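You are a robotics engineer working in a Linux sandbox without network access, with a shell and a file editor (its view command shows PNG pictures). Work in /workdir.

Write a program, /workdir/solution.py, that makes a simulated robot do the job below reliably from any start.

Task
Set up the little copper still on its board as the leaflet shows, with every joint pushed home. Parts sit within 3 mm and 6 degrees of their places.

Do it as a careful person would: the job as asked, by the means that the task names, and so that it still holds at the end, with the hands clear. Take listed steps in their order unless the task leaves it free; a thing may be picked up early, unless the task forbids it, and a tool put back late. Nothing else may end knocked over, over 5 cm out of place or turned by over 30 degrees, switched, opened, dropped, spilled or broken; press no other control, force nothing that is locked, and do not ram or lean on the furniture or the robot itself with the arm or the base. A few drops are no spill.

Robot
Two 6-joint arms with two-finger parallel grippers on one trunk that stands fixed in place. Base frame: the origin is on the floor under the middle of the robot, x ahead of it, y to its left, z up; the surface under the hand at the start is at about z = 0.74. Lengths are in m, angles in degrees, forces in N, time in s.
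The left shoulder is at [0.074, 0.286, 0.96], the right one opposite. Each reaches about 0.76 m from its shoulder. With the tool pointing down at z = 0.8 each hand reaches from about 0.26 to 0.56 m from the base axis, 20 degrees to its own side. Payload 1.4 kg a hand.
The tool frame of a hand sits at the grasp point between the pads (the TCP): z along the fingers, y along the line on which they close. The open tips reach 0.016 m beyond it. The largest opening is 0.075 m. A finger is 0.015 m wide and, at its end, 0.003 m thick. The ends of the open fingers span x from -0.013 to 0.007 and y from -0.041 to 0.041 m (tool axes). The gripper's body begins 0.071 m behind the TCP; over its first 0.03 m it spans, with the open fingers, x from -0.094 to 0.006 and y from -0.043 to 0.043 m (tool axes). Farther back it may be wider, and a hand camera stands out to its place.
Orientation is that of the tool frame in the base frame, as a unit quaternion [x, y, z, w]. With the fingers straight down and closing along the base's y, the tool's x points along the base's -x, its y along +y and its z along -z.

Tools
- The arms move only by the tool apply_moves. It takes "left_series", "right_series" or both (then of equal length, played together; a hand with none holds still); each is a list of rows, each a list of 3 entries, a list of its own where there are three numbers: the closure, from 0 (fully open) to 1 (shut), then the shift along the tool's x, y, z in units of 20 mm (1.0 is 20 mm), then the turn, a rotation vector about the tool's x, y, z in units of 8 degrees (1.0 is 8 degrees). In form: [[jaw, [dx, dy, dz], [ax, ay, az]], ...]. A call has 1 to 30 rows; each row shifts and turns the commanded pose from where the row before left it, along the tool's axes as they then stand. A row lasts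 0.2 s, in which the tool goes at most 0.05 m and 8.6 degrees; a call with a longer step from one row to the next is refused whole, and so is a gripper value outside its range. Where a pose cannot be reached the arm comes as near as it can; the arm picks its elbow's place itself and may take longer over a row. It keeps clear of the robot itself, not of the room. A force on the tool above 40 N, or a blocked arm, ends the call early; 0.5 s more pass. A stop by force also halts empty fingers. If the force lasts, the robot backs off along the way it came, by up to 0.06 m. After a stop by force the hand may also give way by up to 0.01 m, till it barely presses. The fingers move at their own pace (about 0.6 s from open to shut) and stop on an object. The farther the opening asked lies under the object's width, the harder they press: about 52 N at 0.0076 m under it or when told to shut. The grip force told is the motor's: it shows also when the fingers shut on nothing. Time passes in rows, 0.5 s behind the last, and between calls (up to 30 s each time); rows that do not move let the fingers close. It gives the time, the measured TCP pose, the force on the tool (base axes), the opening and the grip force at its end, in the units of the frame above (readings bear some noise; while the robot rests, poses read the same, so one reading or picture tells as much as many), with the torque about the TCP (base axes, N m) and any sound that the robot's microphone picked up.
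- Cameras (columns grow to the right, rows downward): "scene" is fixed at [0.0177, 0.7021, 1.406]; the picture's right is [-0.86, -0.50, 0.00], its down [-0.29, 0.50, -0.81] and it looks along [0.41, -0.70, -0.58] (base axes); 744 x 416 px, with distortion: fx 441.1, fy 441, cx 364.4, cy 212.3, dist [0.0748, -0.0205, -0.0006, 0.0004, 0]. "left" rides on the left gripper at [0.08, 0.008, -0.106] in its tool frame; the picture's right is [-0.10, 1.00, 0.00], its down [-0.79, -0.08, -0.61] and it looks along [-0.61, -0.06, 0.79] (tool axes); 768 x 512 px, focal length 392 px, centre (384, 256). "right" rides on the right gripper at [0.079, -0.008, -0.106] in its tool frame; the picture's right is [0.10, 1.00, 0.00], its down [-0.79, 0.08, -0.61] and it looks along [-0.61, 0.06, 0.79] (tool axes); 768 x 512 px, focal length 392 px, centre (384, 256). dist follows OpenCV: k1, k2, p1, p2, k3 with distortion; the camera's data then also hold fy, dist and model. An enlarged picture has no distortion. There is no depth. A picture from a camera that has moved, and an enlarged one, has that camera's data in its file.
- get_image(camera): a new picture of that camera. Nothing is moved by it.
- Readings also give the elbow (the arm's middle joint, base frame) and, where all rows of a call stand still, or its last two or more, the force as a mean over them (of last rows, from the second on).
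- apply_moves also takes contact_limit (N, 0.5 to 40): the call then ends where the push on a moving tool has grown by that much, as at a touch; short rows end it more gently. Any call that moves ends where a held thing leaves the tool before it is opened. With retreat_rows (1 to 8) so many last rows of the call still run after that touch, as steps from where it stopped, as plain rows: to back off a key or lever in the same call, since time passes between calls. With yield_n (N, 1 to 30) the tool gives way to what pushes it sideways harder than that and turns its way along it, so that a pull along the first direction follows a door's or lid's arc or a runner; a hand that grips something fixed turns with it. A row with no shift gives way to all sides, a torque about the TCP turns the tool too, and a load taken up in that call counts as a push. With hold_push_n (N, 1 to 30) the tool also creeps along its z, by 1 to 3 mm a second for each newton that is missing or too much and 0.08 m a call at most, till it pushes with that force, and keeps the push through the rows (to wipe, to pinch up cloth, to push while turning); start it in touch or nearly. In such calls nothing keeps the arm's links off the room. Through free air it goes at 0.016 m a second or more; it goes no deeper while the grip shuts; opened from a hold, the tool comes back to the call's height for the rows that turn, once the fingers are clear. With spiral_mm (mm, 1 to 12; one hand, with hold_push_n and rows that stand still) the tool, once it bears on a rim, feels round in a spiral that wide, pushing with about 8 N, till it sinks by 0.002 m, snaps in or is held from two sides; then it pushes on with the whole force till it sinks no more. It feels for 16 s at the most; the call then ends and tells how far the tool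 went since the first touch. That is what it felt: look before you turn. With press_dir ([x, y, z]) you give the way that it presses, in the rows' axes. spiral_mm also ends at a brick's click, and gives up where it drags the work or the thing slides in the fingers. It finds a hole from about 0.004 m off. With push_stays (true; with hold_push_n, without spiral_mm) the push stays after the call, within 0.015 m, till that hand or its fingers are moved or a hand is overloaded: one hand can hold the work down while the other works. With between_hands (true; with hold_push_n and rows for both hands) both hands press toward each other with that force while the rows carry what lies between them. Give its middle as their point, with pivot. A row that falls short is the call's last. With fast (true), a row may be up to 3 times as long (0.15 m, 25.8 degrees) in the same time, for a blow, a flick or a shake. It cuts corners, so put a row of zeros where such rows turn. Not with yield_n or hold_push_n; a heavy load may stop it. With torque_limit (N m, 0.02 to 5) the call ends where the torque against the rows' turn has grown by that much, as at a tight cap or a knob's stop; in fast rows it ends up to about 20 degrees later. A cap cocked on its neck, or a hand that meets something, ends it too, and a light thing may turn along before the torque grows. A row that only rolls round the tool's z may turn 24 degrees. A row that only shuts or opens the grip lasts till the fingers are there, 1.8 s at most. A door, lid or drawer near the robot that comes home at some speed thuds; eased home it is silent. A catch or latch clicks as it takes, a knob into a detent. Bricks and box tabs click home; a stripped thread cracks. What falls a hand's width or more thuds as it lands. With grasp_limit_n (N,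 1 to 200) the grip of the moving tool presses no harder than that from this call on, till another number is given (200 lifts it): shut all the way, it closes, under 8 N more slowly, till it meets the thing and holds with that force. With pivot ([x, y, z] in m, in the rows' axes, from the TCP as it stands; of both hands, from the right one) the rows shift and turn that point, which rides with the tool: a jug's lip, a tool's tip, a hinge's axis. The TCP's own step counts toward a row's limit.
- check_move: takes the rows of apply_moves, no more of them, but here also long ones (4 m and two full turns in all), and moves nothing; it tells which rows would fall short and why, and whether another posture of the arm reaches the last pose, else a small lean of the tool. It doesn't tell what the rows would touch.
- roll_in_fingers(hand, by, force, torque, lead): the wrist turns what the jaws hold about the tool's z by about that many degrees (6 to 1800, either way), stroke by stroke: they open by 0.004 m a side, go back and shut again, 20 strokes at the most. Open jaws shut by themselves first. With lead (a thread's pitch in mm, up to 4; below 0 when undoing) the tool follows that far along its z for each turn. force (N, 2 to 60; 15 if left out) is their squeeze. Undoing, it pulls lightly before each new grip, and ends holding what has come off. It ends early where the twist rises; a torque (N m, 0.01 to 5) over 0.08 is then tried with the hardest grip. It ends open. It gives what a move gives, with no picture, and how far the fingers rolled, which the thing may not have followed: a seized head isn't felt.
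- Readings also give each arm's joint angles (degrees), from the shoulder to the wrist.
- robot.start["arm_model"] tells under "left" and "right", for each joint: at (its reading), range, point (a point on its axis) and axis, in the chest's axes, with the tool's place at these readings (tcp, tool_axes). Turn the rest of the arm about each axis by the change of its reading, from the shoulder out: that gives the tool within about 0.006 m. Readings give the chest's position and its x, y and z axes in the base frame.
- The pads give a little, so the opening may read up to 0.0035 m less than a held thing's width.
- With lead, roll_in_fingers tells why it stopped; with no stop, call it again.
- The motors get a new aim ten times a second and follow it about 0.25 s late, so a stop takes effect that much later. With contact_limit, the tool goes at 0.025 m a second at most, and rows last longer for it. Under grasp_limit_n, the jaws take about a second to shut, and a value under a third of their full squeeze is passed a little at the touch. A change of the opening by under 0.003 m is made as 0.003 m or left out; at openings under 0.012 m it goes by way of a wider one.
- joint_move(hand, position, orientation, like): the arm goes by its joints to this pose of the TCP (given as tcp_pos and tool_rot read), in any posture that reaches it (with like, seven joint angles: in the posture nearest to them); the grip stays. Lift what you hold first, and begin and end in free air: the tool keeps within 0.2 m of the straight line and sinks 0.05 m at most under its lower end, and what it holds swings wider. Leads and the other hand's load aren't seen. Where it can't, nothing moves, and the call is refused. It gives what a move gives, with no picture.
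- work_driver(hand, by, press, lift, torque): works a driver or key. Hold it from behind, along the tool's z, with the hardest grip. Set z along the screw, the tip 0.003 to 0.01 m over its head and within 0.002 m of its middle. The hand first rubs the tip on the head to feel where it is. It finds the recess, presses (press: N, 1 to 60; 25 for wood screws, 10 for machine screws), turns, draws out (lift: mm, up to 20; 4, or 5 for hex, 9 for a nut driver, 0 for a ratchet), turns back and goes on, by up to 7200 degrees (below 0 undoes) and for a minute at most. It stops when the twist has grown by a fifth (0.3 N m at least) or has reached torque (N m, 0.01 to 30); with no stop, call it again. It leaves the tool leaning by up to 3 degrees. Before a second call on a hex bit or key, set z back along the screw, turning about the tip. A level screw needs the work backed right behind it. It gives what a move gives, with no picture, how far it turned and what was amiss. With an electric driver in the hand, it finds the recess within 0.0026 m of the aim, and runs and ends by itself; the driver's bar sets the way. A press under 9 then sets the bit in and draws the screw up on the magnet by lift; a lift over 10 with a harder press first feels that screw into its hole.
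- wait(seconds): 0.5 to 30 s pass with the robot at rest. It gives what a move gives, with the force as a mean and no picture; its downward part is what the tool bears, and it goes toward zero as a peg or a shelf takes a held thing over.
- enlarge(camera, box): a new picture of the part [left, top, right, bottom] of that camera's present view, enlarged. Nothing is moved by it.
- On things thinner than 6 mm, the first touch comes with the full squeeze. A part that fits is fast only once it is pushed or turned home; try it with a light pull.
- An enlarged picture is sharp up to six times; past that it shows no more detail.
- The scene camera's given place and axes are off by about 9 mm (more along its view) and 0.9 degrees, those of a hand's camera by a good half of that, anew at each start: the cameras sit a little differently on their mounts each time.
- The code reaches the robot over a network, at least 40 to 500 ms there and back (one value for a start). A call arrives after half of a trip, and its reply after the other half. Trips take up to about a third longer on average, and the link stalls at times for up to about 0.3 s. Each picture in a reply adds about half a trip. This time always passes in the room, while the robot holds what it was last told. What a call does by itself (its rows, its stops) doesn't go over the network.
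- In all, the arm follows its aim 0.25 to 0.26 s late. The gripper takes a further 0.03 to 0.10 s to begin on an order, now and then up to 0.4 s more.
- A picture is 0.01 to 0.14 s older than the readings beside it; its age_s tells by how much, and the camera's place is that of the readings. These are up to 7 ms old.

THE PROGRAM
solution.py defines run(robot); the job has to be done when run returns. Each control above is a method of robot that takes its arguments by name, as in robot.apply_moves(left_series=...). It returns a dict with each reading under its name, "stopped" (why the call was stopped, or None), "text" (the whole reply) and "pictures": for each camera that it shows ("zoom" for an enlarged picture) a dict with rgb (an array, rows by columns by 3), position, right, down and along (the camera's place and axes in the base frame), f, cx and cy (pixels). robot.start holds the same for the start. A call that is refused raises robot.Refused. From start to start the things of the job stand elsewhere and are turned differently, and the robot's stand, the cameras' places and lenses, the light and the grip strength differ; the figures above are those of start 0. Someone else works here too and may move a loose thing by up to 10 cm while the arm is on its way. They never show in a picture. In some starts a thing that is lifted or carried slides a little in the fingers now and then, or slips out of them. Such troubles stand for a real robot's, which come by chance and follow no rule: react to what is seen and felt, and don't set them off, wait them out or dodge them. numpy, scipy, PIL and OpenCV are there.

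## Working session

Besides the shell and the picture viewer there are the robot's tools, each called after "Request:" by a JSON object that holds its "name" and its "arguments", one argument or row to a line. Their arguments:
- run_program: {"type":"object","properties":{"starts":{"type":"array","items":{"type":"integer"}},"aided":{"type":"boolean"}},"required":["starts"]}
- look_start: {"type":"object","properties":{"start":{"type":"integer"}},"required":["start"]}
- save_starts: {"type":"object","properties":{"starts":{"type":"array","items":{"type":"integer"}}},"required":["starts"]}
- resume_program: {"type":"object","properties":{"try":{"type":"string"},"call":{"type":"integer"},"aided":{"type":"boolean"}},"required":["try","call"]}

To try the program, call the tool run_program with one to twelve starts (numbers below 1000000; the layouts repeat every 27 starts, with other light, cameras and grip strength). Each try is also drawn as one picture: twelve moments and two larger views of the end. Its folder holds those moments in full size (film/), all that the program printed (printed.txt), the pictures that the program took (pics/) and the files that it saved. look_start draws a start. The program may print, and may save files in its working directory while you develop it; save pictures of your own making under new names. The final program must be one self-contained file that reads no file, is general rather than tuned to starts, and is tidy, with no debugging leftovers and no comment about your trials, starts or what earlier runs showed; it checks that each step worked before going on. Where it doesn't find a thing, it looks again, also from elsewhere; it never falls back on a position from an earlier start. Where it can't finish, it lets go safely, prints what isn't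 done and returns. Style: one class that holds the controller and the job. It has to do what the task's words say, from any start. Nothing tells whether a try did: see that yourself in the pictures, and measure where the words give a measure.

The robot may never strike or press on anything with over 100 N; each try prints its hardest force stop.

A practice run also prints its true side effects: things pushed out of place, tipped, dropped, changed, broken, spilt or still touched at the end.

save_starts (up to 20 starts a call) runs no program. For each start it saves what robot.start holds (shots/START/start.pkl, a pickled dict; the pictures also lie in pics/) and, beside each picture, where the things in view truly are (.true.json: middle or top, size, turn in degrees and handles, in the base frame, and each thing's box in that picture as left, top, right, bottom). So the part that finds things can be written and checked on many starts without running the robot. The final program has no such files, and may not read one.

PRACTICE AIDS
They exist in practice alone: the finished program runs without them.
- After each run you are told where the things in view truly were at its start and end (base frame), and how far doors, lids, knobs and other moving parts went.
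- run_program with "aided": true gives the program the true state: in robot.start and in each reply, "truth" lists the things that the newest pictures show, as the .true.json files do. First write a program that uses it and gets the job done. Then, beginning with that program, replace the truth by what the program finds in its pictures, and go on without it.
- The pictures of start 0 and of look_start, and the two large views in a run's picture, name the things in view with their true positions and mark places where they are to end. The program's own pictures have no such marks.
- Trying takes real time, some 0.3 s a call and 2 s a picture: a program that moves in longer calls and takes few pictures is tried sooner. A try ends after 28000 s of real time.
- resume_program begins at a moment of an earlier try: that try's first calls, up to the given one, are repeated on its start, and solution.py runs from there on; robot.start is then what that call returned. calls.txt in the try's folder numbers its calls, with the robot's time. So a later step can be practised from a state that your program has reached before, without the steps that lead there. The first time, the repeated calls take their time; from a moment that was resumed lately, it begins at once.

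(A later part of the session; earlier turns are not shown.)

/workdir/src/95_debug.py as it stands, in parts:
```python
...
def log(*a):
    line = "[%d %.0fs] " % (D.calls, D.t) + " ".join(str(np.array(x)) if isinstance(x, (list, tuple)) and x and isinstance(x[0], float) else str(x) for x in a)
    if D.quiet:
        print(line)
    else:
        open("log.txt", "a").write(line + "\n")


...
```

Request:
{"name": "run_program", "arguments": {
  "starts": [0,7,2,12,17,8],
  "aided": true
}}

```text
start 0: the program ran to its end; ended at 967 s after 719 calls; force stops 0; side effects: none; picture: runs/014_start0/film.png
truly, at the start (base frame, m): still board middle [0.425, -0.042, 0.754], turned -87.0 degrees; spirit burner middle [0.577, 0.074, 0.758], turned -38.0 degrees; iron furnace middle [0.294, 0.209, 0.766], turned -163.0 degrees; copper boiler middle [0.435, 0.174, 0.778], turned -177.0 degrees; herb sieve middle [0.497, 0.418, 0.756], turned -96.0 degrees; copper dome middle [0.308, 0.345, 0.77], turned 59.0 degrees; tasting cup middle [0.428, -0.507, 0.761], turned 16.0 degrees; tub stand middle [0.352, -0.28, 0.772], turned 95.0 degrees; cooling tub middle [0.531, -0.263, 0.778], turned 37.0 degrees; copper worm middle [0.682, -0.386, 0.781], turned -95.0 degrees; swan neck middle [0.428, -0.369, 0.782], turned 178.0 degrees; thermometer middle [0.274, -0.452, 0.752], turned 17.0 degrees; pipe holder middle [0.429, -0.369, 0.759], turned 178.0 degrees; thermometer holder middle [0.33, -0.475, 0.749], turned -90.0 degrees
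truly, at the end (base frame, m): still board middle [0.425, -0.042, 0.754], turned -87.0 degrees; spirit burner middle [0.422, 0.024, 0.775], turned -52.0 degrees; iron furnace middle [0.421, 0.023, 0.784], turned 154.0 degrees; copper boiler middle [0.421, 0.022, 0.838], turned 167.0 degrees; copper dome middle [0.421, 0.022, 0.898], turned -20.0 degrees; tasting cup middle [0.429, -0.106, 0.779], turned 74.0 degrees; tub stand middle [0.429, -0.107, 0.79], turned -86.0 degrees; cooling tub middle [0.43, -0.107, 0.852], turned 58.0 degrees; copper worm middle [0.429, -0.107, 0.867], turned -63.0 degrees; swan neck middle [0.425, -0.042, 0.932], turned -86.0 degrees; thermometer middle [0.422, 0.002, 0.968], turned 60.0 degrees; thermometer holder middle [0.33, -0.475, 0.749], turned -90.0 degrees; pipe holder middle [0.428, -0.369, 0.759], turned 178.0 degrees
The still is set up.
advance no free way for the left hand; advance the fingers met something on their way to the furnace; advance the worm is not where it was; advance the sieve has slid in the fingers

start 7: the program ran to its end; ended at 1162 s after 709 calls; force stops 0; side effects: none; picture: runs/014_start7/film.png
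truly, at the start (base frame, m): still board middle [0.344, -0.04, 0.754], turned -95.0 degrees; spirit burner middle [0.532, -0.018, 0.758], turned -44.0 degrees; iron furnace middle [0.499, -0.156, 0.766], turned 71.0 degrees; copper boiler middle [0.364, 0.19, 0.778], turned -6.0 degrees; herb sieve middle [0.217, 0.4, 0.756], turned -89.0 degrees; copper dome middle [0.554, 0.169, 0.77], turned -17.0 degrees; tasting cup middle [0.34, -0.572, 0.761], turned -62.0 degrees; tub stand middle [0.289, -0.254, 0.772], turned 71.0 degrees; cooling tub middle [0.494, -0.285, 0.778], turned 17.0 degrees; copper worm middle [0.444, -0.461, 0.781], turned -127.0 degrees; swan neck middle [0.291, -0.382, 0.782], turned 170.0 degrees; thermometer middle [0.194, -0.479, 0.752], turned 96.0 degrees; pipe holder middle [0.292, -0.382, 0.759], turned 170.0 degrees; thermometer holder middle [0.28, -0.475, 0.749], turned -90.0 degrees
truly, at the end (base frame, m): still board middle [0.344, -0.04, 0.754], turned -95.0 degrees; spirit burner middle [0.349, 0.024, 0.775], turned -27.0 degrees; iron furnace middle [0.329, 0.024, 0.791], turned 67.0 degrees; copper boiler middle [0.364, 0.19, 0.778], turned -6.0 degrees; herb sieve middle [0.217, 0.4, 0.756], turned -89.0 degrees; copper dome middle [0.554, 0.169, 0.77], turned -17.0 degrees; tasting cup middle [0.339, -0.106, 0.779], turned 33.0 degrees; tub stand middle [0.338, -0.105, 0.79], turned 85.0 degrees; cooling tub middle [0.494, -0.285, 0.778], turned 17.0 degrees; copper worm middle [0.444, -0.461, 0.781], turned -127.0 degrees; swan neck middle [0.291, -0.382, 0.782], turned 170.0 degrees; thermometer middle [0.194, -0.479, 0.752], turned 96.0 degrees; thermometer holder middle [0.28, -0.475, 0.749], turned -90.0 degrees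; pipe holder middle [0.292, -0.382, 0.759], turned 170.0 degrees
Not done: furnace, tub, boiler, worm, sieve, dome, neck, thermometer not in place (the furnace is nowhere to be seen).
advance the cup is not where it was; advance the furnace has slid in the fingers; advance the furnace has slid in the fingers; advance the furnace has slid in the fingers; advance the furnace has slid in the fingers; advance the furnace has slid in the fingers; advance the furnace has slid in the fingers; advance the furnace slipped out of the right hand; advance the furnace is nowhere to be seen; advance the furnace is nowhere to be seen; advance the furnace is nowhere to be seen; advance the furnace is nowhere to be seen; advance the furnace is nowhere to be seen; advance the furnace is not where it was; advance the furnace is nowhere to be seen; advance the furnace is nowhere to be seen;

start 2: the program ran to its end; ended at 269 s after 160 calls; force stops 0; side effects: none; picture: runs/014_start2/film.png
truly, at the start (base frame, m): still board middle [0.429, -0.044, 0.754], turned 26.0 degrees; spirit burner middle [0.192, 0.384, 0.758], turned 124.0 degrees; iron furnace middle [0.251, 0.216, 0.766], turned 37.0 degrees; copper boiler middle [0.418, 0.151, 0.778], turned -85.0 degrees; herb sieve middle [0.413, 0.439, 0.756], turned -144.0 degrees; copper dome middle [0.434, 0.329, 0.77], turned 86.0 degrees; tasting cup middle [0.341, -0.503, 0.761], turned -117.0 degrees; tub stand middle [0.312, -0.233, 0.772], turned -157.0 degrees; cooling tub middle [0.533, -0.266, 0.778], turned -39.0 degrees; copper worm middle [0.201, -0.502, 0.781], turned 132.0 degrees; swan neck middle [0.5, -0.411, 0.782], turned 146.0 degrees; thermometer middle [0.206, -0.407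, 0.752], turned -35.0 degrees; thermometer holder middle [0.28, -0.475, 0.749], turned -90.0 degrees; pipe holder middle [0.501, -0.412, 0.759], turned 146.0 degrees
truly, at the end (base frame, m): still board middle [0.429, -0.044, 0.754], turned 26.0 degrees; spirit burner middle [0.192, 0.384, 0.758], turned 124.0 degrees; iron furnace middle [0.251, 0.216, 0.766], turned 37.0 degrees; copper boiler middle [0.418, 0.151, 0.778], turned -85.0 degrees; herb sieve middle [0.413, 0.439, 0.756], turned -144.0 degrees; copper dome middle [0.434, 0.329, 0.77], turned 86.0 degrees; tasting cup middle [0.488, -0.016, 0.779], turned -47.0 degrees; tub stand middle [0.312, -0.233, 0.772], turned -157.0 degrees; cooling tub middle [0.533, -0.266, 0.778], turned -39.0 degrees; copper worm middle [0.201, -0.502, 0.781], turned 132.0 degrees; swan neck middle [0.5, -0.411, 0.782], turned 146.0 degrees; thermometer middle [0.206, -0.407, 0.752], turned -35.0 degrees; thermometer holder middle [0.28, -0.475, 0.749], turned -90.0 degrees
Not done: burner, stand, furnace, tub, boiler, worm, sieve, dome, neck, thermometer not in place (no grasp takes the burner to its place).
advance the cup is not where it was; advance no grasp takes the burner to its place; advance no grasp takes the burner to its place; advance no grasp takes the burner to its place; advance no grasp takes the burner to its place; advance no grasp takes the burner to its place; advance no grasp takes the burner to its place; advance no grasp takes the burner to its place; advance no grasp takes the burner to its place; advance no grasp takes the burner to its place; advance no grasp takes the burner to its place; advance no grasp takes the burner to its place; advance no grasp takes the burner to its place; advance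 no grasp takes the burner to its place; advance no grasp takes the burner to it

start 12: the program ran to its end; ended at 224 s after 115 calls; force stops 0; side effects: none; picture: runs/014_start12/film.png
truly, at the start (base frame, m): still board middle [0.518, -0.049, 0.754], turned 1.0 degrees; spirit burner middle [0.74, 0.385, 0.758], turned 133.0 degrees; iron furnace middle [0.31, 0.161, 0.766], turned -163.0 degrees; copper boiler middle [0.565, 0.295, 0.778], turned -63.0 degrees; herb sieve middle [0.437, 0.134, 0.756], turned 174.0 degrees; copper dome middle [0.371, 0.355, 0.77], turned -118.0 degrees; tasting cup middle [0.476, -0.353, 0.761], turned -79.0 degrees; tub stand middle [0.664, -0.237, 0.772], turned 159.0 degrees; cooling tub middle [0.536, 0.09, 0.778], turned -146.0 degrees; copper worm middle [0.305, -0.305, 0.781], turned -102.0 degrees; swan neck middle [0.473, -0.276, 0.782], turned -172.0 degrees; thermometer middle [0.318, -0.02, 0.752], turned 177.0 degrees; thermometer holder middle [0.38, -0.375, 0.749], turned -90.0 degrees; pipe holder middle [0.473, -0.275, 0.759], turned -172.0 degrees
truly, at the end (base frame, m): still board middle [0.518, -0.049, 0.754], turned 1.0 degrees; spirit burner middle [0.74, 0.385, 0.758], turned 133.0 degrees; iron furnace middle [0.31, 0.161, 0.766], turned -163.0 degrees; copper boiler middle [0.565, 0.295, 0.778], turned -63.0 degrees; herb sieve middle [0.437, 0.134, 0.756], turned 174.0 degrees; copper dome middle [0.371, 0.355, 0.77], turned -118.0 degrees; tasting cup middle [0.583, -0.048, 0.779], turned -47.0 degrees; tub stand middle [0.664, -0.237, 0.772], turned 159.0 degrees; cooling tub middle [0.536, 0.09, 0.778], turned -146.0 degrees; copper worm middle [0.305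, -0.305, 0.781], turned -102.0 degrees; swan neck middle [0.473, -0.276, 0.782], turned -172.0 degrees; thermometer middle [0.318, -0.02, 0.752], turned 177.0 degrees; thermometer holder middle [0.38, -0.375, 0.749], turned -90.0 degrees
Not done: burner, stand, furnace, tub, boiler, worm, sieve, dome, neck, thermometer not in place (no grasp takes the burner to its place).
advance no grasp takes the burner to its place; advance no grasp takes the burner to its place; advance no grasp takes the burner to its place; advance no grasp takes the burner to its place; advance no grasp takes the burner to its place; advance no grasp takes the burner to its place; advance no grasp takes the burner to its place; advance no grasp takes the burner to its place; advance no grasp takes the burner to its place; advance no grasp takes the burner to its place; advance no grasp takes the burner to its place; advance no grasp takes the burner to its place; advance no grasp takes the burner to its place; advance no grasp takes the burner to its place; advance no grasp takes the b

start 17: the program ran to its end; ended at 1226 s after 870 calls; force stops 0; side effects: none; picture: runs/014_start17/film.png
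truly, at the start (base frame, m): still board middle [0.471, -0.004, 0.754], turned 79.0 degrees; spirit burner middle [0.267, -0.02, 0.758], turned -140.0 degrees; iron furnace middle [0.335, -0.265, 0.766], turned 114.0 degrees; copper boiler middle [0.436, 0.362, 0.778], turned -98.0 degrees; herb sieve middle [0.326, 0.255, 0.756], turned -91.0 degrees; copper dome middle [0.412, 0.232, 0.77], turned -173.0 degrees; tasting cup middle [0.503, -0.2, 0.761], turned -69.0 degrees; tub stand middle [0.53, -0.552, 0.772], turned 51.0 degrees; cooling tub middle [0.522, -0.338, 0.778], turned -160.0 degrees; copper worm middle [0.377, -0.621, 0.781], turned 130.0 degrees; swan neck middle [0.328, -0.493, 0.782], turned -177.0 degrees; thermometer middle [0.172, -0.502, 0.752], turned 169.0 degrees; thermometer holder middle [0.28, -0.575, 0.749], turned -90.0 degrees; pipe holder middle [0.329, -0.493, 0.759], turned -177.0 degrees
truly, at the end (base frame, m): still board middle [0.471, -0.004, 0.754], turned 79.0 degrees; spirit burner middle [0.458, -0.068, 0.775], turned -163.0 degrees; iron furnace middle [0.459, -0.067, 0.784], turned 142.0 degrees; copper boiler middle [0.461, -0.068, 0.838], turned -150.0 degrees; copper dome middle [0.461, -0.068, 0.898], turned -98.0 degrees; tasting cup middle [0.483, 0.06, 0.779], turned -36.0 degrees; tub stand middle [0.484, 0.06, 0.79], turned 79.0 degrees; cooling tub middle [0.484, 0.06, 0.852], turned -116.0 degrees; copper worm middle [0.483, 0.06, 0.867], turned -157.0 degrees; swan neck middle [0.473, -0.003, 0.932], turned 80.0 degrees; thermometer middle [0.466, -0.046, 0.968], turned -127.0 degrees; thermometer holder middle [0.28, -0.575, 0.749], turned -90.0 degrees; pipe holder middle [0.329, -0.493, 0.759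], turned -177.0 degrees
The still is set up.
advance the burner slipped out of the right hand; advance the worm has slid in the fingers; advance the dome slipped out of the left hand

start 8: the program ran to its end; ended at 1235 s after 827 calls; force stops 4, the hardest at 46 N; side effects: none; picture: runs/014_start8/film.png
truly, at the start (base frame, m): still board middle [0.336, 0.055, 0.754], turned 167.0 degrees; spirit burner middle [0.299, 0.493, 0.758], turned -52.0 degrees; iron furnace middle [0.325, 0.289, 0.766], turned -62.0 degrees; copper boiler middle [0.609, 0.305, 0.778], turned -140.0 degrees; herb sieve middle [0.458, 0.413, 0.756], turned -49.0 degrees; copper dome middle [0.536, -0.072, 0.77], turned 170.0 degrees; tasting cup middle [0.367, -0.439, 0.761], turned 99.0 degrees; tub stand middle [0.231, -0.207, 0.772], turned 172.0 degrees; cooling tub middle [0.643, -0.366, 0.778], turned -109.0 degrees; copper worm middle [0.188, -0.391, 0.781], turned -82.0 degrees; swan neck middle [0.462, -0.27, 0.782], turned -161.0 degrees; thermometer middle [0.362, -0.095, 0.752], turned -104.0 degrees; pipe holder middle [0.462, -0.27, 0.759], turned -161.0 degrees; thermometer holder middle [0.28, -0.425, 0.749], turned -90.0 degrees; leaflet middle [0.715, -0.047, 0.873], turned -88.0 degrees; white cachaca bottle middle [0.745, -0.52, 0.877], turned -90.0 degrees
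truly, at the end (base frame, m): still board middle [0.336, 0.054, 0.754], turned 167.0 degrees; iron furnace middle [0.4, 0.04, 0.784], turned -76.0 degrees; copper boiler middle [0.4, 0.04, 0.838], turned -175.0 degrees; herb sieve middle [0.399, 0.04, 0.877], turned -105.0 degrees; copper dome middle [0.442, -0.161, 0.77], turned 176.0 degrees; cooling tub middle [0.273, 0.069, 0.852], turned 20.0 degrees; swan neck middle [0.462, -0.27, 0.782], turned -161.0 degrees; thermometer middle [0.362, -0.095, 0.752], turned -104.0 degrees; thermometer holder middle [0.28, -0.425, 0.749], turned -90.0 degrees
Not done: dome, neck, thermometer not in place (no free way for the right hand).
advance the tub has slid in the fingers; advance the worm has slid in the fingers; advance the worm does not sit as it should; advance the left hand did not get to its place; advance the worm is nowhere to be seen; advance the left arm met something on its way; advance the fingers did not close on the dome as they should; advance the dome is not where it was; advance the right hand did not get to its place; advance the dome has slid in the fingers; advance no free way for the right hand; advance no free way for the right hand; advance no free way for the right hand; advance no free way for the right hand; advance no free way for the right hand; advance no free way for the right hand; build n
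```

```bash
cd /workdir; cat > dev/l.sh <<'EOF'
#!/bin/bash
# l.sh run part [pattern]
awk -v p="$2" '/=====/{on=($4==p)} on' /workdir/runs/$1/log.txt | grep -E "${3:-.}" | sed -E 's/ +/ /g; s/\[ /[/g; s/stopped: stopped in //; s/the force on the tool changed.*/touch/' | cut -c1-${W:-200}
EOF
chmod +x dev/l.sh; dev/l.sh 014_start7 furnace "plan|gripped|grip change|line up|TROUBLE|call|FOUND" | head -50; dev/l.sh 014_start0 furnace "plan|gripped|line up|TROUBLE|call|FOUND"
```

```text
[237 342s] ===== furnace (resume at call 237)
[237 342s] plan furnace right seat cost 0.45 legs 1 its 245 grasp [0. 47.5 47. ] w 7 tilt 20 q [24. 41. 91. 26. 89. -1.] -> [54. 33. 100. 25. 89. -2.] goal [0.35 0.02 0.76] lean 0
[253 373s] gripped furnace width 7.5 of 7.0 [-1.01 -0.32 -0.79 -1.5 -0.34 -4.59]
[255 375s] grip change [-0.62 -0.18 0.53] [0.8 0.67 0.14] sd [0.46 0.34 0.68] [0.54 0.34 2.47] TRUE(255) furnace rel [98.24 162.18] z [0. 70.] tilt 8 yaw 79.0 est [94.87 178.49] lean 28.2
[255 375s] plan furnace right seat cost 0.77 legs 1 its 7 grasp [0. 47.5 47. ] w 7 tilt 19 q [24. 38. 88. 33. 89. -1.] -> [58. 48. 73. 65. 96. -38.] goal [0.35 0.02 0.76] lean 0
[266 392s] grip change [1.22 5.57 -3.56] [-4.58 1.16 1.35] sd [0.14 0.19 0.2 ] [0.7 0.25 2.36] TRUE(266) furnace rel [-44.01 -1.84] z [44. 145.] tilt 27 yaw 151.0 est [-43.6 0.55] lean 26.3
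[266 392s] line up furnace h 58 miss [-3.79 31.6 9.18] [24.5 2.88 0.04]
[266 392s] TROUBLE advance the furnace has slid in the fingers
[268 398s] plan furnace right seat cost 0.04 legs 1 its 1 grasp [0. 47.5 47. ] w 7 tilt 12 q [60. 47. 58. 79. 100. -18.] -> [54. 35. 89. 39. 92. 8.] goal [0.35 0.02 0.76] lean 0
[278 413s] grip change [0.8 1.71 -3.18] [-1.57 -0.04 0.66] sd [0.19 0.18 0.23] [0.86 0.17 2.34] TRUE(278) furnace rel [-67.74 -5.93] z [67. 144.] tilt 11 yaw 101.0 est [-72.45 4.93] lean 5.6
[278 413s] line up furnace h 58 miss [-5.45 -6.11 9.48] [3.65 -3.79 -0.13]
[278 413s] TROUBLE advance the furnace has slid in the fingers
[279 416s] plan furnace right seat cost 0.33 legs 1 its 4 grasp [0. 47.5 47. ] w 7 tilt 16 q [51. 28. 88. 50. 81. -24.] -> [51. 23. 107. 30. 82. -24.] goal [0.35 0.02 0.76] lean 0
[289 426s] grip change [1.32 -0.23 -1.09] [-0.13 0.27 0.46] sd [0.14 0.14 0.2 ] [0.84 0.11 2.26] TRUE(289) furnace rel [-51.45 -8.52] z [76. 152.] tilt 12 yaw 132.0 est [-62.65 -0.32] lean 0.4
[289 426s] line up furnace h 58 miss [0.37 0.61 -0.52] [0.01 0.14 -0.07]
[298 435s] grip change [2.04 0.51 -1.94] [0.18 1.75 -0.11] sd [0.13 0.16 0.19] [0.73 0.11 2.39] TRUE(298) furnace rel [-51.45 -8.52] z [28. 104.] tilt 12 yaw 131.0 est [-59.52 -1.88] lean 2.9
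[298 435s] line up furnace h 10 miss [0.54 1.63 1.29] [-4.61 1.12 0.1 ]
[298 435s] TROUBLE advance the furnace has slid in the fingers
[299 438s] plan furnace right seat cost 0.22 legs 1 its 2 grasp [0. 47.5 47. ] w 7 tilt 17 q [53. 33. 82. 49. 99. 46.] -> [54. 42. 76. 51. 101. 47.] goal [0.35 0.02 0.76] lean 0
[310 450s] grip change [-1.37 0.02 1.03] [-1.32 -0.28 0.47] sd [0.19 0.19 0.24] [0.84 0.14 2.35] TRUE(310) furnace rel [-68.21 -11.99] z [75. 154.] tilt 11 yaw 61.0 est [-65.73 12.63] lean 5.1
[310 450s] line up furnace h 58 miss [-8.72 -0.32 5.08] [0.53 -5.24 -0.05]
[310 450s] TROUBLE advance the furnace has slid in the fingers
[311 453s] plan furnace right seat cost 0.46 legs 1 its 3 grasp [0. 47.5 47. ] w 7 tilt 21 q [42. 26. 88. 60. 69. -62.] -> [43. 25. 102. 45. 71. -72.] goal [0.35 0.02 0.76] lean 0
[322 467s] grip change [-1.11 0.13 1.26] [-0.02 0.2 0. ] sd [0.3 0.18 0.31] [0.68 0.19 2.41] TRUE(322) furnace rel [-41.45 3.4 ] z [75. 157.] tilt 15 yaw 173.0 est [-79.42 -9.65] lean 4.7
[322 467s] line up furnace h 58 miss [8.85 -15.78 8.25] [-4.45 -2.28 -0.1 ]
[322 467s] TROUBLE advance the furnace has slid in the fingers
[322 467s] plan furnace right seat cost 1.04 legs 1 its 4 grasp [0. 47.5 47. ] w 7 tilt 16 q [55. 24. 88. 49. 91. 20.] -> [55. 47. 62. 66. 104. 78.] goal [0.35 0.02 0.76] lean 0
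[333 482s] grip change [-0.87 -0.6 1.14] [1.53 -0.12 -0.38] sd [0.25 0.24 0.28] [0.66 0.21 2.42] TRUE(333) furnace rel [-85.75 -29.59] z [84. 169.] tilt 15 yaw 32.0 est [-64.64 5.33] lean 1.4
[333 482s] line up furnace h 58 miss [-4.13 0.1 4.06] [-0.32 -0.01 0.07]
[333 482s] TROUBLE advance the furnace has slid in the fingers
[333 482s] plan furnace right seat cost 0.83 legs 1 its 2 grasp [0. 47.5 47. ] w 7 tilt 15 q [55. 22. 90. 52. 92. 8.] -> [57. 30. 91. 45. 97. 30.] goal [0.35 0.02 0.76] lean 0
[334 487s] call apply_moves {} row 12 (right hand): the held thing left the tool; the commanded pose is now the measured one | 
[334 487s] TROUBLE advance the furnace slipped out of the right hand
[385 584s] NOT FOUND furnace views 16 picture 55 TRUE(385) furnace rel [-62.45 -20.52] z [25. 77.] tilt 0 yaw 67.0 est [-64.49 -1.62] lean 0.0
[385 584s] TROUBLE advance the furnace is nowhere to be seen
[434 672s] NOT FOUND furnace views 16 picture 72 TRUE(434) furnace rel [-62.45 -20.52] z [25. 77.] tilt 0 yaw 67.0 est [-64.24 -0.98] lean 0.0
[434 672s] TROUBLE advance the furnace is nowhere to be seen
[483 758s] NOT FOUND furnace views 16 picture 89 TRUE(483) furnace rel [-62.45 -20.52] z [25. 77.] tilt 0 yaw 67.0 est [-64.11 -1.09] lean 0.0
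[483 758s] TROUBLE advance the furnace is nowhere to be seen
[534 841s] NOT FOUND furnace views 16 picture 106 TRUE(534) furnace rel [-62.45 -20.52] z [25. 77.] tilt 0 yaw 67.0 est [-64.64 -1.51] lean 0.0
[534 841s] TROUBLE advance the furnace is nowhere to be seen
[582 925s] NOT FOUND furnace views 16 picture 123 TRUE(582) furnace rel [-62.45 -20.52] z [25. 77.] tilt 0 yaw 67.0 est [-64.17 -1.43] lean 0.0
[582 925s] TROUBLE advance the furnace is nowhere to be seen
[606 968s] REFOUND furnace views 8 picture 132 [642.33 -362.16 781.95] lean 98 TRUE(606) furnace rel [-62.45 -20.52] z [25. 77.] tilt 0 yaw 67.0 est [276.18 322.14] lean 98.1
[606 968s] plan furnace right table cost 12.62 legs 2 its 173 grasp [0. 45.5 6. ] w 3 tilt 43 q [-21. 75. 46. 52. 46. 78.] -> [12. 64. 71. 59. 30. 105.] goal [0.5 -0.05 0.79] lean 85
[609 980s] TROUBLE advance the furnace is not where it was
[660 1071s] NOT FOUND furnace views 16 picture 150 TRUE(660) furnace rel [-62.45 -20.52] z [25. 77.] tilt 0 yaw 67.0 est [302.54 316.62] lean 0.0
[660 1071s] TROUBLE advance the furnace is nowhere to be seen
[708 1155s] NOT FOUND furnace views 16 picture 167 TRUE(708) furnace rel [-62.45 -20.52] z [25. 77.] tilt 0 yaw 67.0 est [303.29 315.58] lean 0.0
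[708 1155s] TROUBLE advance the furnace is nowhere to be seen
[231 331s] ===== furnace (resume at call 231)
[231 331s] plan furnace right seat cost 0.46 legs 1 its 245 grasp [0. 47.5 47. ] w 7 tilt 25 q [61. 59. 60. 35. 91. 4.] -> [36. 39. 91. 23. 91. 3.] goal [0.42 0.02 0.76] lean 0
[242 358s] TROUBLE advance the fingers met something on their way to the furnace
[243 360s] plan furnace right seat cost 0.50 legs 1 its 234 grasp [0. 47.5 47. ] w 7 tilt 25 q [69. 56. 64. 34. 82. -17.] -> [47. 41. 89. 24. 92. 4.] goal [0.42 0.02 0.76] lean 0
[255 376s] gripped furnace width 7.7 of 7.0 [-0.07 -0.3 0.61 -0.85 -1.99 3.13]
[257 378s] plan furnace right seat cost 0.30 legs 1 its 7 grasp [0. 47.5 47. ] w 7 tilt 24 q [69. 54. 61. 41. 81. -17.] -> [47. 41. 89. 24. 92. 4.] goal [0.42 0.02 0.76] lean 0
[270 397s] line up furnace h 58 miss [-0.62 0.25 0.61] [-0.13 -0.44 -0.14]
[281 408s] line up furnace h 10 miss [0.33 -0.27 0.19] [-0.2 -0.01 0.15]
```

```bash
cd /workdir; dev/l.sh 014_start8 worm "plan|gripped|grip change|line up|TROUBLE|call|FOUND|touch|seen|released|seat|finds|pressed" | head -70; dev/l.sh 014_start8 dome "plan|gripped|line up|TROUBLE|call|FOUND|finds" | head -40
```

```text
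[428 561s] ===== worm (resume at call 428)
[428 561s] plan worm right seat cost 3.04 legs 1 its 415 grasp [0. 0. 75.] w 21 tilt 25 q [-31. 22. 126. 55. 93. -8.] -> [74. 31. 88. 58. 114. -95.] goal [0.27 0.07 0.83] lean 0
[439 585s] gripped worm width 20.4 of 21.0 [0.33 -0.09 -0.8 -1.16 2.13 -2.38]
[441 587s] grip change [0.99 -0.1 1.05] [-0.1 1.37 -0.05] sd [0.9 0.83 1.39] [1.17 0.54 2.3 ] TRUE(441) worm rel [40.06 471.08] z [31. 115.] tilt 1 yaw -83.0 est [31.8 471.18] lean 0.5
[441 587s] plan worm right seat cost 1.63 legs 1 its 6 grasp [0. 0. 75.] w 21 tilt 24 q [-35. 18. 122. 63. 91. -2.] -> [73. 24. 93. 55. 112. -107.] goal [0.27 0.07 0.83] lean 0
[453 611s] grip change [0.91 -0.58 -0.22] [-0.37 0.4 -0.2 ] sd [0.38 0.47 0.38] [1.23 0.3 2.21] TRUE(453) worm rel [59.14 -2.77] z [194. 277.] tilt 2 yaw 118.0 est [67.23 0.48] lean 4.8
[453 611s] line up worm h 88 miss [7.26 0.07 16.85] [-0.28 -5.18 0.02]
[453 611s] TROUBLE advance the worm has slid in the fingers
[454 614s] plan worm right seat cost 1.59 legs 1 its 4 grasp [0. 0. 75.] w 21 tilt 32 q [42. 24. 75. 76. 58. 106.] -> [43. 28. 85. 63. 61. 95.] goal [0.27 0.07 0.83] lean 0
[466 632s] grip change [-0.56 -0.78 -0.49] [0.3 -0.49 0.18] sd [0.4 0.52 0.46] [1.27 0.31 2.19] TRUE(466) worm rel [71.06 -1.04] z [209. 295.] tilt 4 yaw -112.0 est [64.02 0.82] lean 1.1
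[466 632s] line up worm h 88 miss [-0.31 0.45 0.9 ] [0.4 0.14 0.02]
[477 644s] grip change [-0.71 -0.16 0.26] [0.11 -0.14 0.06] sd [0.4 0.64 0.35] [1.28 0.35 2.2 ] TRUE(477) worm rel [71.06 -1.04] z [135. 221.] tilt 4 yaw -112.0 est [64.34 0.46] lean 0.2
[477 644s] line up worm h 14 miss [0.15 0.34 1.55] [-0.01 -0.09 0.31]
[481 650s] touch off [0.2 0.53 -0.54] [-0.2 0.02 0.03] [0.2 -0.7 -1.3]
[482 652s] pressed [0.72 0.74 -0.28] [-0.9 -0.6 0.9]
[488 654s] grip change [-0.62 -0.08 0.69] [0.01 -0.24 0.01] sd [0.36 0.42 0.3 ] [0.67 0.31 1.1 ] TRUE(488) worm rel [70.83 -0.07] z [117. 203.] tilt 4 yaw -112.0 est [64.58 0.89] lean 0.8
[488 654s] seen off [-0.82 -1.33 -5.81] [-0.34 0.17 -0.08]
[494 658s] on seat worm len 1914 0.09@0.2 0.10@3.3 0.11@7.6 0.09@12.5 [-0.3 -0.36 0.2 ] [-0.34 -0.37 -0.06]
[494 658s] released off [-0.26 -0.13 -85.58] [0.15 0.18 51.34] TRUE(494) worm rel [75.4 -2.09] z [95. 179.] tilt 3 yaw -112.0 est [64.5 0. ] lean 0.0
[494 658s] TROUBLE advance the worm does not sit as it should
[503 676s] TROUBLE advance the left hand did not get to its place
[514 691s] finds worm 0.11(88) worm 0.11(0) worm 0.11(180) worm 0.08(82) worm 0.08(180) worm 0.07(90) worm 0.06(90) worm 0.06(0) worm 0.05(180) worm 0.05(180) worm 0.05(0) worm 0.04(0) worm 0.01(0)
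[514 691s] on seat worm len 1053 0.19@-1.2 0.14@2.2 0.15@8.8 0.11@11.5 [-0.5 -0.23 -1.16] [1.2 -0.47 0. ]
[517 697s] finds worm 0.16(180) worm 0.16(0) worm 0.08(83) worm 0.08(180) worm 0.07(91) worm 0.07(0) worm 0.07(0) worm 0.06(90) worm 0.06(0) worm 0.06(180) worm 0.06(96) worm 0.05(180) worm 0.04(0)
[517 697s] on seat worm len 1433 0.15@-0.1 0.15@3.6 0.11@6.5 0.07@8.8 [-0.15 -0.04 -0.09] [-0.43 -0.95 -0.01]
[520 702s] finds worm 0.16(92) worm 0.15(0) worm 0.15(0) worm 0.14(180) worm 0.13(89) worm 0.13(0) worm 0.11(86) worm 0.09(180) worm 0.09(90) worm 0.05(0) worm 0.04(180) worm 0.03(0) worm 0.02(180)
[520 702s] on seat worm len 1434 0.14@0.3 0.14@3.3 0.10@6.2 0.07@9.0 [-0.28 -0.04 0.3 ] [-0.24 -1.09 0. ]
[523 708s] finds worm 0.15(0) worm 0.15(0) worm 0.14(180) worm 0.13(89) worm 0.12(91) worm 0.11(86) worm 0.10(88) worm 0.09(180) worm 0.09(0) worm 0.06(0) worm 0.04(180) worm 0.03(0) worm 0.02(180)
[523 708s] on seat worm len 1756 0.08@0.7 0.12@3.1 0.10@6.4 0.10@7.8 [-0.47 0.09 3.1 ] [-0.91 -0.64 -0. ]
[529 718s] finds worm 0.18(98) worm 0.14(89) worm 0.13(0) worm 0.12(0) worm 0.12(180) worm 0.11(180) worm 0.10(88) worm 0.09(0) worm 0.09(180) worm 0.08(90) worm 0.06(0) worm 0.04(0) worm 0.04(180)
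[529 718s] on seat worm len 1753 0.11@2.2 0.13@2.8 0.08@6.7 0.10@8.1 [-0.32 0.05 2.81] [-0.6 -0.56 -0.03]
[535 728s] finds worm 0.16(90) worm 0.13(180) worm 0.12(0) worm 0.12(0) worm 0.11(92) worm 0.11(94) worm 0.09(0) worm 0.09(87) worm 0.09(180) worm 0.08(180) worm 0.06(0) worm 0.03(180) worm 0.03(0)
[535 728s] on seat worm len 1722 0.11@0.5 0.12@2.6 0.11@6.2 0.09@10.4 [-0.14 -0.19 0.48] [-0.47 -1.12 0. ]
[541 742s] finds worm 0.17(98) worm 0.16(90) worm 0.11(0) worm 0.11(180) worm 0.11(94) worm 0.09(0) worm 0.09(87) worm 0.09(180) worm 0.08(0) worm 0.06(180) worm 0.05(0) worm 0.05(0) worm 0.04(180)
[541 742s] on seat worm len 1817 0.09@1.3 0.10@3.7 0.11@6.3 0.07@8.7 [0.21 0.43 3.67] [-0.87 0.95 0.02]
[547 751s] finds worm 0.19(100) worm 0.14(91) worm 0.12(95) worm 0.11(180) worm 0.11(0) worm 0.10(0) worm 0.10(0) worm 0.09(180) worm 0.09(0) worm 0.09(87) worm 0.08(180) worm 0.06(180) worm 0.02(0)
[547 751s] on seat worm len 1598 0.11@-0.3 0.15@3.8 0.12@6.5 0.09@9.0 [0.34 0.29 3.76] [-1.19 1.08 -0.02]
[554 762s] finds worm 0.19(100) worm 0.14(91) worm 0.12(95) worm 0.11(0) worm 0.10(0) worm 0.10(0) worm 0.09(180) worm 0.09(0) worm 0.09(87) worm 0.09(180) worm 0.08(180) worm 0.06(180) worm 0.05(0)
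[554 762s] on seat worm len 1591 0.11@0.5 0.14@3.6 0.13@6.2 0.10@9.2 [-0.05 0.41 3.56] [-1.2 0.73 0. ]
[554 762s] NOT FOUND worm views 16 picture 76 TRUE(554) worm rel [74.73 0.83] z [93. 180.] tilt 6 yaw -116.0 est [64.65 0.31] lean 0.0
[554 762s] TROUBLE advance the worm is nowhere to be seen
[563 777s] finds worm 0.15(93) worm 0.14(0) worm 0.13(0) worm 0.11(83) worm 0.08(92) worm 0.08(180) worm 0.06(0) worm 0.05(180) worm 0.03(180) worm 0.03(89) worm 0.03(0) worm 0.03(180) worm 0.01(0)
[563 777s] on seat worm len 1010 0.14@0.4 0.13@1.9 0.11@7.4 0.11@7.7 [0.19 0.11 0.45] [-0.11 0.23 0.02]
[566 783s] finds worm 0.15(93) worm 0.14(0) worm 0.13(0) worm 0.11(83) worm 0.10(180) worm 0.08(92) worm 0.08(0) worm 0.08(180) worm 0.06(0) worm 0.05(180) worm 0.04(92) worm 0.03(180) worm 0.02(0)
[566 783s] on seat worm len 1447 0.14@1.6 0.14@2.6 0.12@7.3 0.10@9.9 [-0.35 -0.02 2.57] [-0.24 -1.78 0.01]
[569 788s] finds worm 0.20(91) worm 0.16(0) worm 0.15(0) worm 0.15(86) worm 0.10(180) worm 0.10(180) worm 0.09(180) worm 0.08(180) worm 0.08(0) worm 0.07(0) worm 0.06(90) worm 0.03(88) worm 0.02(0)
[569 788s] on seat worm len 1440 0.13@1.9 0.15@2.9 0.11@7.6 0.09@10.1 [-0.34 0.07 2.86] [-0.27 -1.57 0.01]
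[572 793s] finds worm 0.16(92) worm 0.16(0) worm 0.15(0) worm 0.14(86) worm 0.12(180) worm 0.10(180) worm 0.10(180) worm 0.08(180) worm 0.07(0) worm 0.07(0) worm 0.06(90) worm 0.04(0) worm 0.03(89)
[572 793s] on seat worm len 1392 0.13@0.8 0.16@1.6 0.16@9.2 0.13@9.8 [0.14 0.05 1.6 ] [1.09 -1.16 0.06]
[574 800s] call apply_moves {} row 17 (left hand): the force on the tool passed its limit at 45 N (the readings are from after the | 
[574 800s] TROUBLE advance the left arm met something on its way
[583 812s] finds worm 0.13(0) worm 0.12(90) worm 0.11(87) worm 0.10(180) worm 0.10(90) worm 0.10(0) worm 0.09(0) worm 0.09(92) worm 0.09(180) worm 0.08(180) worm 0.05(180) worm 0.04(0) worm 0.01(0)
[583 812s] on seat worm len 680 0.15@1.7 0.13@4.4 0.14@6.1 0.08@11.9 [0.33 0.39 1.69] [-1.27 0.41 -0.01]
[586 819s] finds worm 0.15(180) worm 0.14(96) worm 0.13(0) worm 0.12(0) worm 0.12(180) worm 0.11(90) worm 0.10(92) worm 0.10(0) worm 0.09(92) worm 0.08(180) worm 0.05(180) worm 0.04(0) worm 0.02(0)
[586 819s] on seat worm len 1278 0.10@0.3 0.10@3.9 0.09@6.3 0.08@8.2 [0.1 -0. 0.28] [0.7 0.91 0.01]
[589 825s] finds worm 0.13(180) worm 0.12(89) worm 0.12(0) worm 0.11(0) worm 0.10(105) worm 0.10(180) worm 0.09(92) worm 0.08(90) worm 0.06(180) worm 0.05(0) worm 0.05(0) worm 0.04(180) worm 0.03(0)
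[589 825s] on seat worm len 1448 0.11@1.4 0.11@3.8 0.10@5.4 0.07@7.8 [0.04 0.41 1.44] [0.29 1.88 -0.04]
[592 833s] call apply_moves {} row 3 (left hand): the force on the tool passed its limit at 43 N (the readings are from after the | 
[594 834s] finds worm 0.13(180) worm 0.12(89) worm 0.12(0) worm 0.12(0) worm 0.10(180) worm 0.10(103) worm 0.09(91) worm 0.08(90) worm 0.06(180) worm 0.05(0) worm 0.05(0) worm 0.04(180) worm 0.03(0)
[594 834s] on seat worm len 1506 0.21@1.3 0.14@3.4 0.11@3.6 0.10@12.3 [0.04 -0.06 1.35] [0.19 -1.18 0. ]
[600 845s] finds worm 0.14(91) worm 0.12(0) worm 0.12(0) worm 0.12(0) worm 0.10(98) worm 0.09(0) worm 0.08(90) worm 0.08(180) worm 0.07(180) worm 0.07(92) worm 0.05(180) worm 0.05(180) worm 0.05(0)
[600 845s] on seat worm len 1588 0.25@-0.7 0.13@2.6 0.08@6.2 0.06@12.6 [0.48 -0.68 -0.72] [0.29 -0.75 -0.01]
[606 854s] finds worm 0.14(0) worm 0.14(92) worm 0.13(0) worm 0.12(104) worm 0.10(97) worm 0.08(180) worm 0.08(180) worm 0.07(93) worm 0.06(0) worm 0.05(180) worm 0.05(180) worm 0.05(0) worm 0.05(0)
[606 854s] on seat worm len 1783 0.29@-0.8 0.24@2.9 0.24@3.3 0.22@14.1 [-0.41 -0.14 -0.84] [0.07 -0.16 -0.07]
[612 866s] finds worm 0.15(0) worm 0.14(105) worm 0.12(88) worm 0.12(98) worm 0.11(0) worm 0.10(180) worm 0.07(180) worm 0.07(91) worm 0.07(180) worm 0.06(180) worm 0.06(0) worm 0.03(0) worm 0.02(0)
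[612 866s] on seat worm len 1681 0.57@-0.6 0.57@-0.6 0.17@5.6 0.15@12.3 [-0.8 -0.46 -0.62] [0.08 0.2 -0. ]
[612 866s] REFOUND worm views 12 picture 95 [273.2 66.02 825.76] lean 0 TRUE(612) worm rel [65.51 0.76] z [86. 168.] tilt 0 yaw -107.0 est [65.37 0.77] lean 0.3
[670 933s] ===== dome (resume at call 670)
[670 933s] plan dome right seat cost 1.02 legs 1 its 138 grasp [0. 0. 55.] w 21 tilt 20 q [25. 55. 63. 41. 91. 4.] -> [45. 37. 65. 57. 92. 5.] goal [0.4 0.04 0.87] lean 0
[684 958s] call apply_moves {'grasp_limit_n': 60} row 1 (right hand): the held thing left the tool; the commanded pose is now the measured one | 
[685 959s] gripped dome width 0.0 of 21.0 [-1.01 -0.46 -0.08 -1.5 -7.3 2.97]
[686 960s] TROUBLE advance the fingers did not close on the dome as they should
[687 962s] plan dome right seat cost 1.18 legs 1 its 144 grasp [0. 0. 55.] w 21 tilt 20 q [23. 57. 59. 47. 78. -35.] -> [44. 37. 66. 56. 92. 5.] goal [0.4 0.04 0.87] lean 0
[690 968s] TROUBLE advance the dome is not where it was
[699 982s] finds dome 0.68(0) dome 0.47(53) dome 0.38(53) dome 0.35(117) dome 0.30(113) dome 0.30(123) dome 0.27(123) dome 0.22(55) dome 0.19(60) dome 0.18(0) dome 0.15(0) dome 0.14(180) dome 0.14(0) 
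[699 982s] REFOUND dome views 3 picture 110 [583.55 -25.96 740. ] lean 0 TRUE(699) dome rel [-256.04 19.91] z [0. 61.] tilt 0 yaw -136.0 est [-257.27 18.88] lean 0.0
[699 982s] plan dome right seat cost 1.26 legs 1 its 135 grasp [0. 0. 24.] w 60 tilt 30 q [26. 65. 53. 30. 84. -11.] -> [45. 28. 89. 31. 93. 5.] goal [0.4 0.04 0.87] lean 0
[713 1004s] gripped dome width 58.8 of 60.0 [0.93 0.6 3.13 -0.41 -1.47 -1.36]
[715 1006s] plan dome right table cost 3.79 legs 2 its 265 grasp [0. 0. 24.] w 60 tilt 29 q [26. 63. 49. 38. 82. -21.] -> [-11. 42. 91. 36. 88. -11.] goal [0.48 -0.38 0.74] lean 0
[720 1022s] call apply_moves {} stopped: | right hand out of reach, approached as far as the arm can: row 2 (row 2: joint 4 at its end (1 is at the shoulder); short by 0.004 m and 2.0 degrees)
[721 1023s] call apply_moves {} stopped: | right hand out of reach, approached as far as the arm can: row 2 (row 2: joint 4 at its end (1 is at the shoulder); short by 0.003 m and 2.0 degrees)
[722 1024s] call apply_moves {} stopped: | right hand out of reach, approached as far as the arm can: row 2 (row 2: joint 4 at its end (1 is at the shoulder); short by 0.004 m and 2.0 degrees)
[722 1024s] TROUBLE advance the right hand did not get to its place
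[723 1025s] call apply_moves {} stopped: | right hand out of reach, approached as far as the arm can: row 4 (row 4: joint 4 at its end (1 is at the shoulder); short by 0.006 m and 0.0 degrees)
[723 1025s] plan dome right seat cost 1.73 legs 1 its 4 grasp [0. 0. 24.] w 60 tilt 18 q [-0. 55. 67. 65. 105. -38.] -> [58. 39. 72. 63. 114. -102.] goal [0.4 0.04 0.87] lean 0
[734 1043s] line up dome h 48 miss [-13.21 5.3 5.72] [5.22 14.16 0.01]
[734 1043s] TROUBLE advance the dome has slid in the fingers
[735 1046s] plan dome right table cost 3.81 legs 2 its 197 grasp [0. 0. 24.] w 60 tilt 12 q [40. 33. 59. 75. 93. 110.] -> [25. 34. 103. 52. 90. -4.] goal [0.32 -0.18 0.74] lean 0
[755 1086s] finds dome 0.53(55) dome 0.46(50) therm 0.46(0) therm 0.44(0) dome 0.41(116) dome 0.39(44) dome 0.38(125) dome 0.33(0) therm 0.33(0) dome 0.31(45) therm 0.29(25) dome 0.26(117) dome 0.24(1
[755 1086s] REFOUND dome views 3 picture 121 [386.29 -149.72 760.19] lean 55 TRUE(755) dome rel [-87.79 189.1 ] z [-21. 72.] tilt 123 yaw 7.0 est [-74.88 202.57] lean 55.1
[764 1100s] finds therm 0.53(0) therm 0.50(0) dome 0.41(55) dome 0.38(57) dome 0.37(49) therm 0.35(43) dome 0.34(124) dome 0.31(125) therm 0.30(27) dome 0.28(36) therm 0.26(180) therm 0.25(27) therm 0
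[764 1100s] REFOUND thermometer views 3 picture 125 [364.16 -99.51 739.97] lean 0 TRUE(764) thermometer rel [-58.85 139.33] z [0. 24.] tilt 0 yaw -104.0 est [-60.76 140.65] lean 0.0
[775 1118s] finds dome 0.44(53) dome 0.44(121) dome 0.42(48) dome 0.40(54) dome 0.37(125) dome 0.36(54) dome 0.36(42) dome 0.25(117) dome 0.25(123) dome 0.19(0) dome 0.19(0) dome 0.17(0) dome 0.16(0) 
[778 1124s] finds dome 0.47(128) dome 0.42(47) dome 0.38(51) dome 0.37(53) dome 0.36(124) dome 0.32(43) dome 0.31(105) dome 0.29(123) dome 0.20(0) dome 0.19(0) dome 0.18(0) dome 0.16(0) dome 0.15(0) d
[782 1131s] finds dome 0.47(128) dome 0.42(47) dome 0.38(51) dome 0.37(53) dome 0.36(124) dome 0.32(43) dome 0.31(105) dome 0.29(123) dome 0.21(180) dome 0.21(0) dome 0.21(0) dome 0.20(0) dome 0.20(0)
[786 1140s] finds dome 0.44(126) dome 0.42(47) dome 0.38(51) dome 0.37(53) dome 0.36(124) dome 0.32(43) dome 0.31(105) dome 0.29(123) dome 0.21(0) dome 0.20(0) dome 0.19(180) dome 0.17(0) dome 0.15(0)
[793 1151s] finds dome 0.45(126) dome 0.42(47) dome 0.36(55) dome 0.35(56) dome 0.34(128) dome 0.34(44) dome 0.26(122) dome 0.24(107) dome 0.21(0) dome 0.19(180) dome 0.18(0) dome 0.16(0) dome 0.15(0)
[793 1151s] REFOUND dome views 8 picture 134 [356.27 -159.4 783.56] lean 126 TRUE(793) dome rel [-87.79 189.1 ] z [-21. 72.] tilt 123 yaw 7.0 est [-89.35 192.57] lean 126.1
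[793 1151s] plan dome right table cost 6.56 legs 2 its 204 grasp [0. 0. 24.] w 60 tilt 23 q [16. 56. 76. 65. 76. 12.] -> [24. 30. 130. -28. 107. 16.] goal [0.45 -0.16 0.76] lean 57
[804 1173s] gripped dome width 59.6 of 60.0 [0.04 0.19 -0.46 0.29 -0.76 3.83]
[806 1175s] plan dome right table cost 6.27 legs 2 its 120 grasp [0. 0. 24.] w 60 tilt 30 q [12. 55. 73. 72. 68. 6.] -> [24. 28. 128. -18. 106. 17.] goal [0.45 -0.16 0.76] lean 57
[810 1186s] call apply_moves {'contact_limit': 12} row 10 (right hand): touch
[812 1189s] call apply_moves {} row 3 (right hand): the force on the tool passed its limit at 45 N (the readings are from after the | 
[814 1191s] call apply_moves {'contact_limit': 8} row 2 (right hand): the force on the tool passed its limit at 46 N (the readings are from after the | 
[815 1192s] call apply_moves {'contact_limit': 8} row 2 (right hand): touch
[816 1193s] call apply_moves {'contact_limit': 8} row 3 (right hand): touch
[820 1202s] TROUBLE advance no free way for the right hand
```

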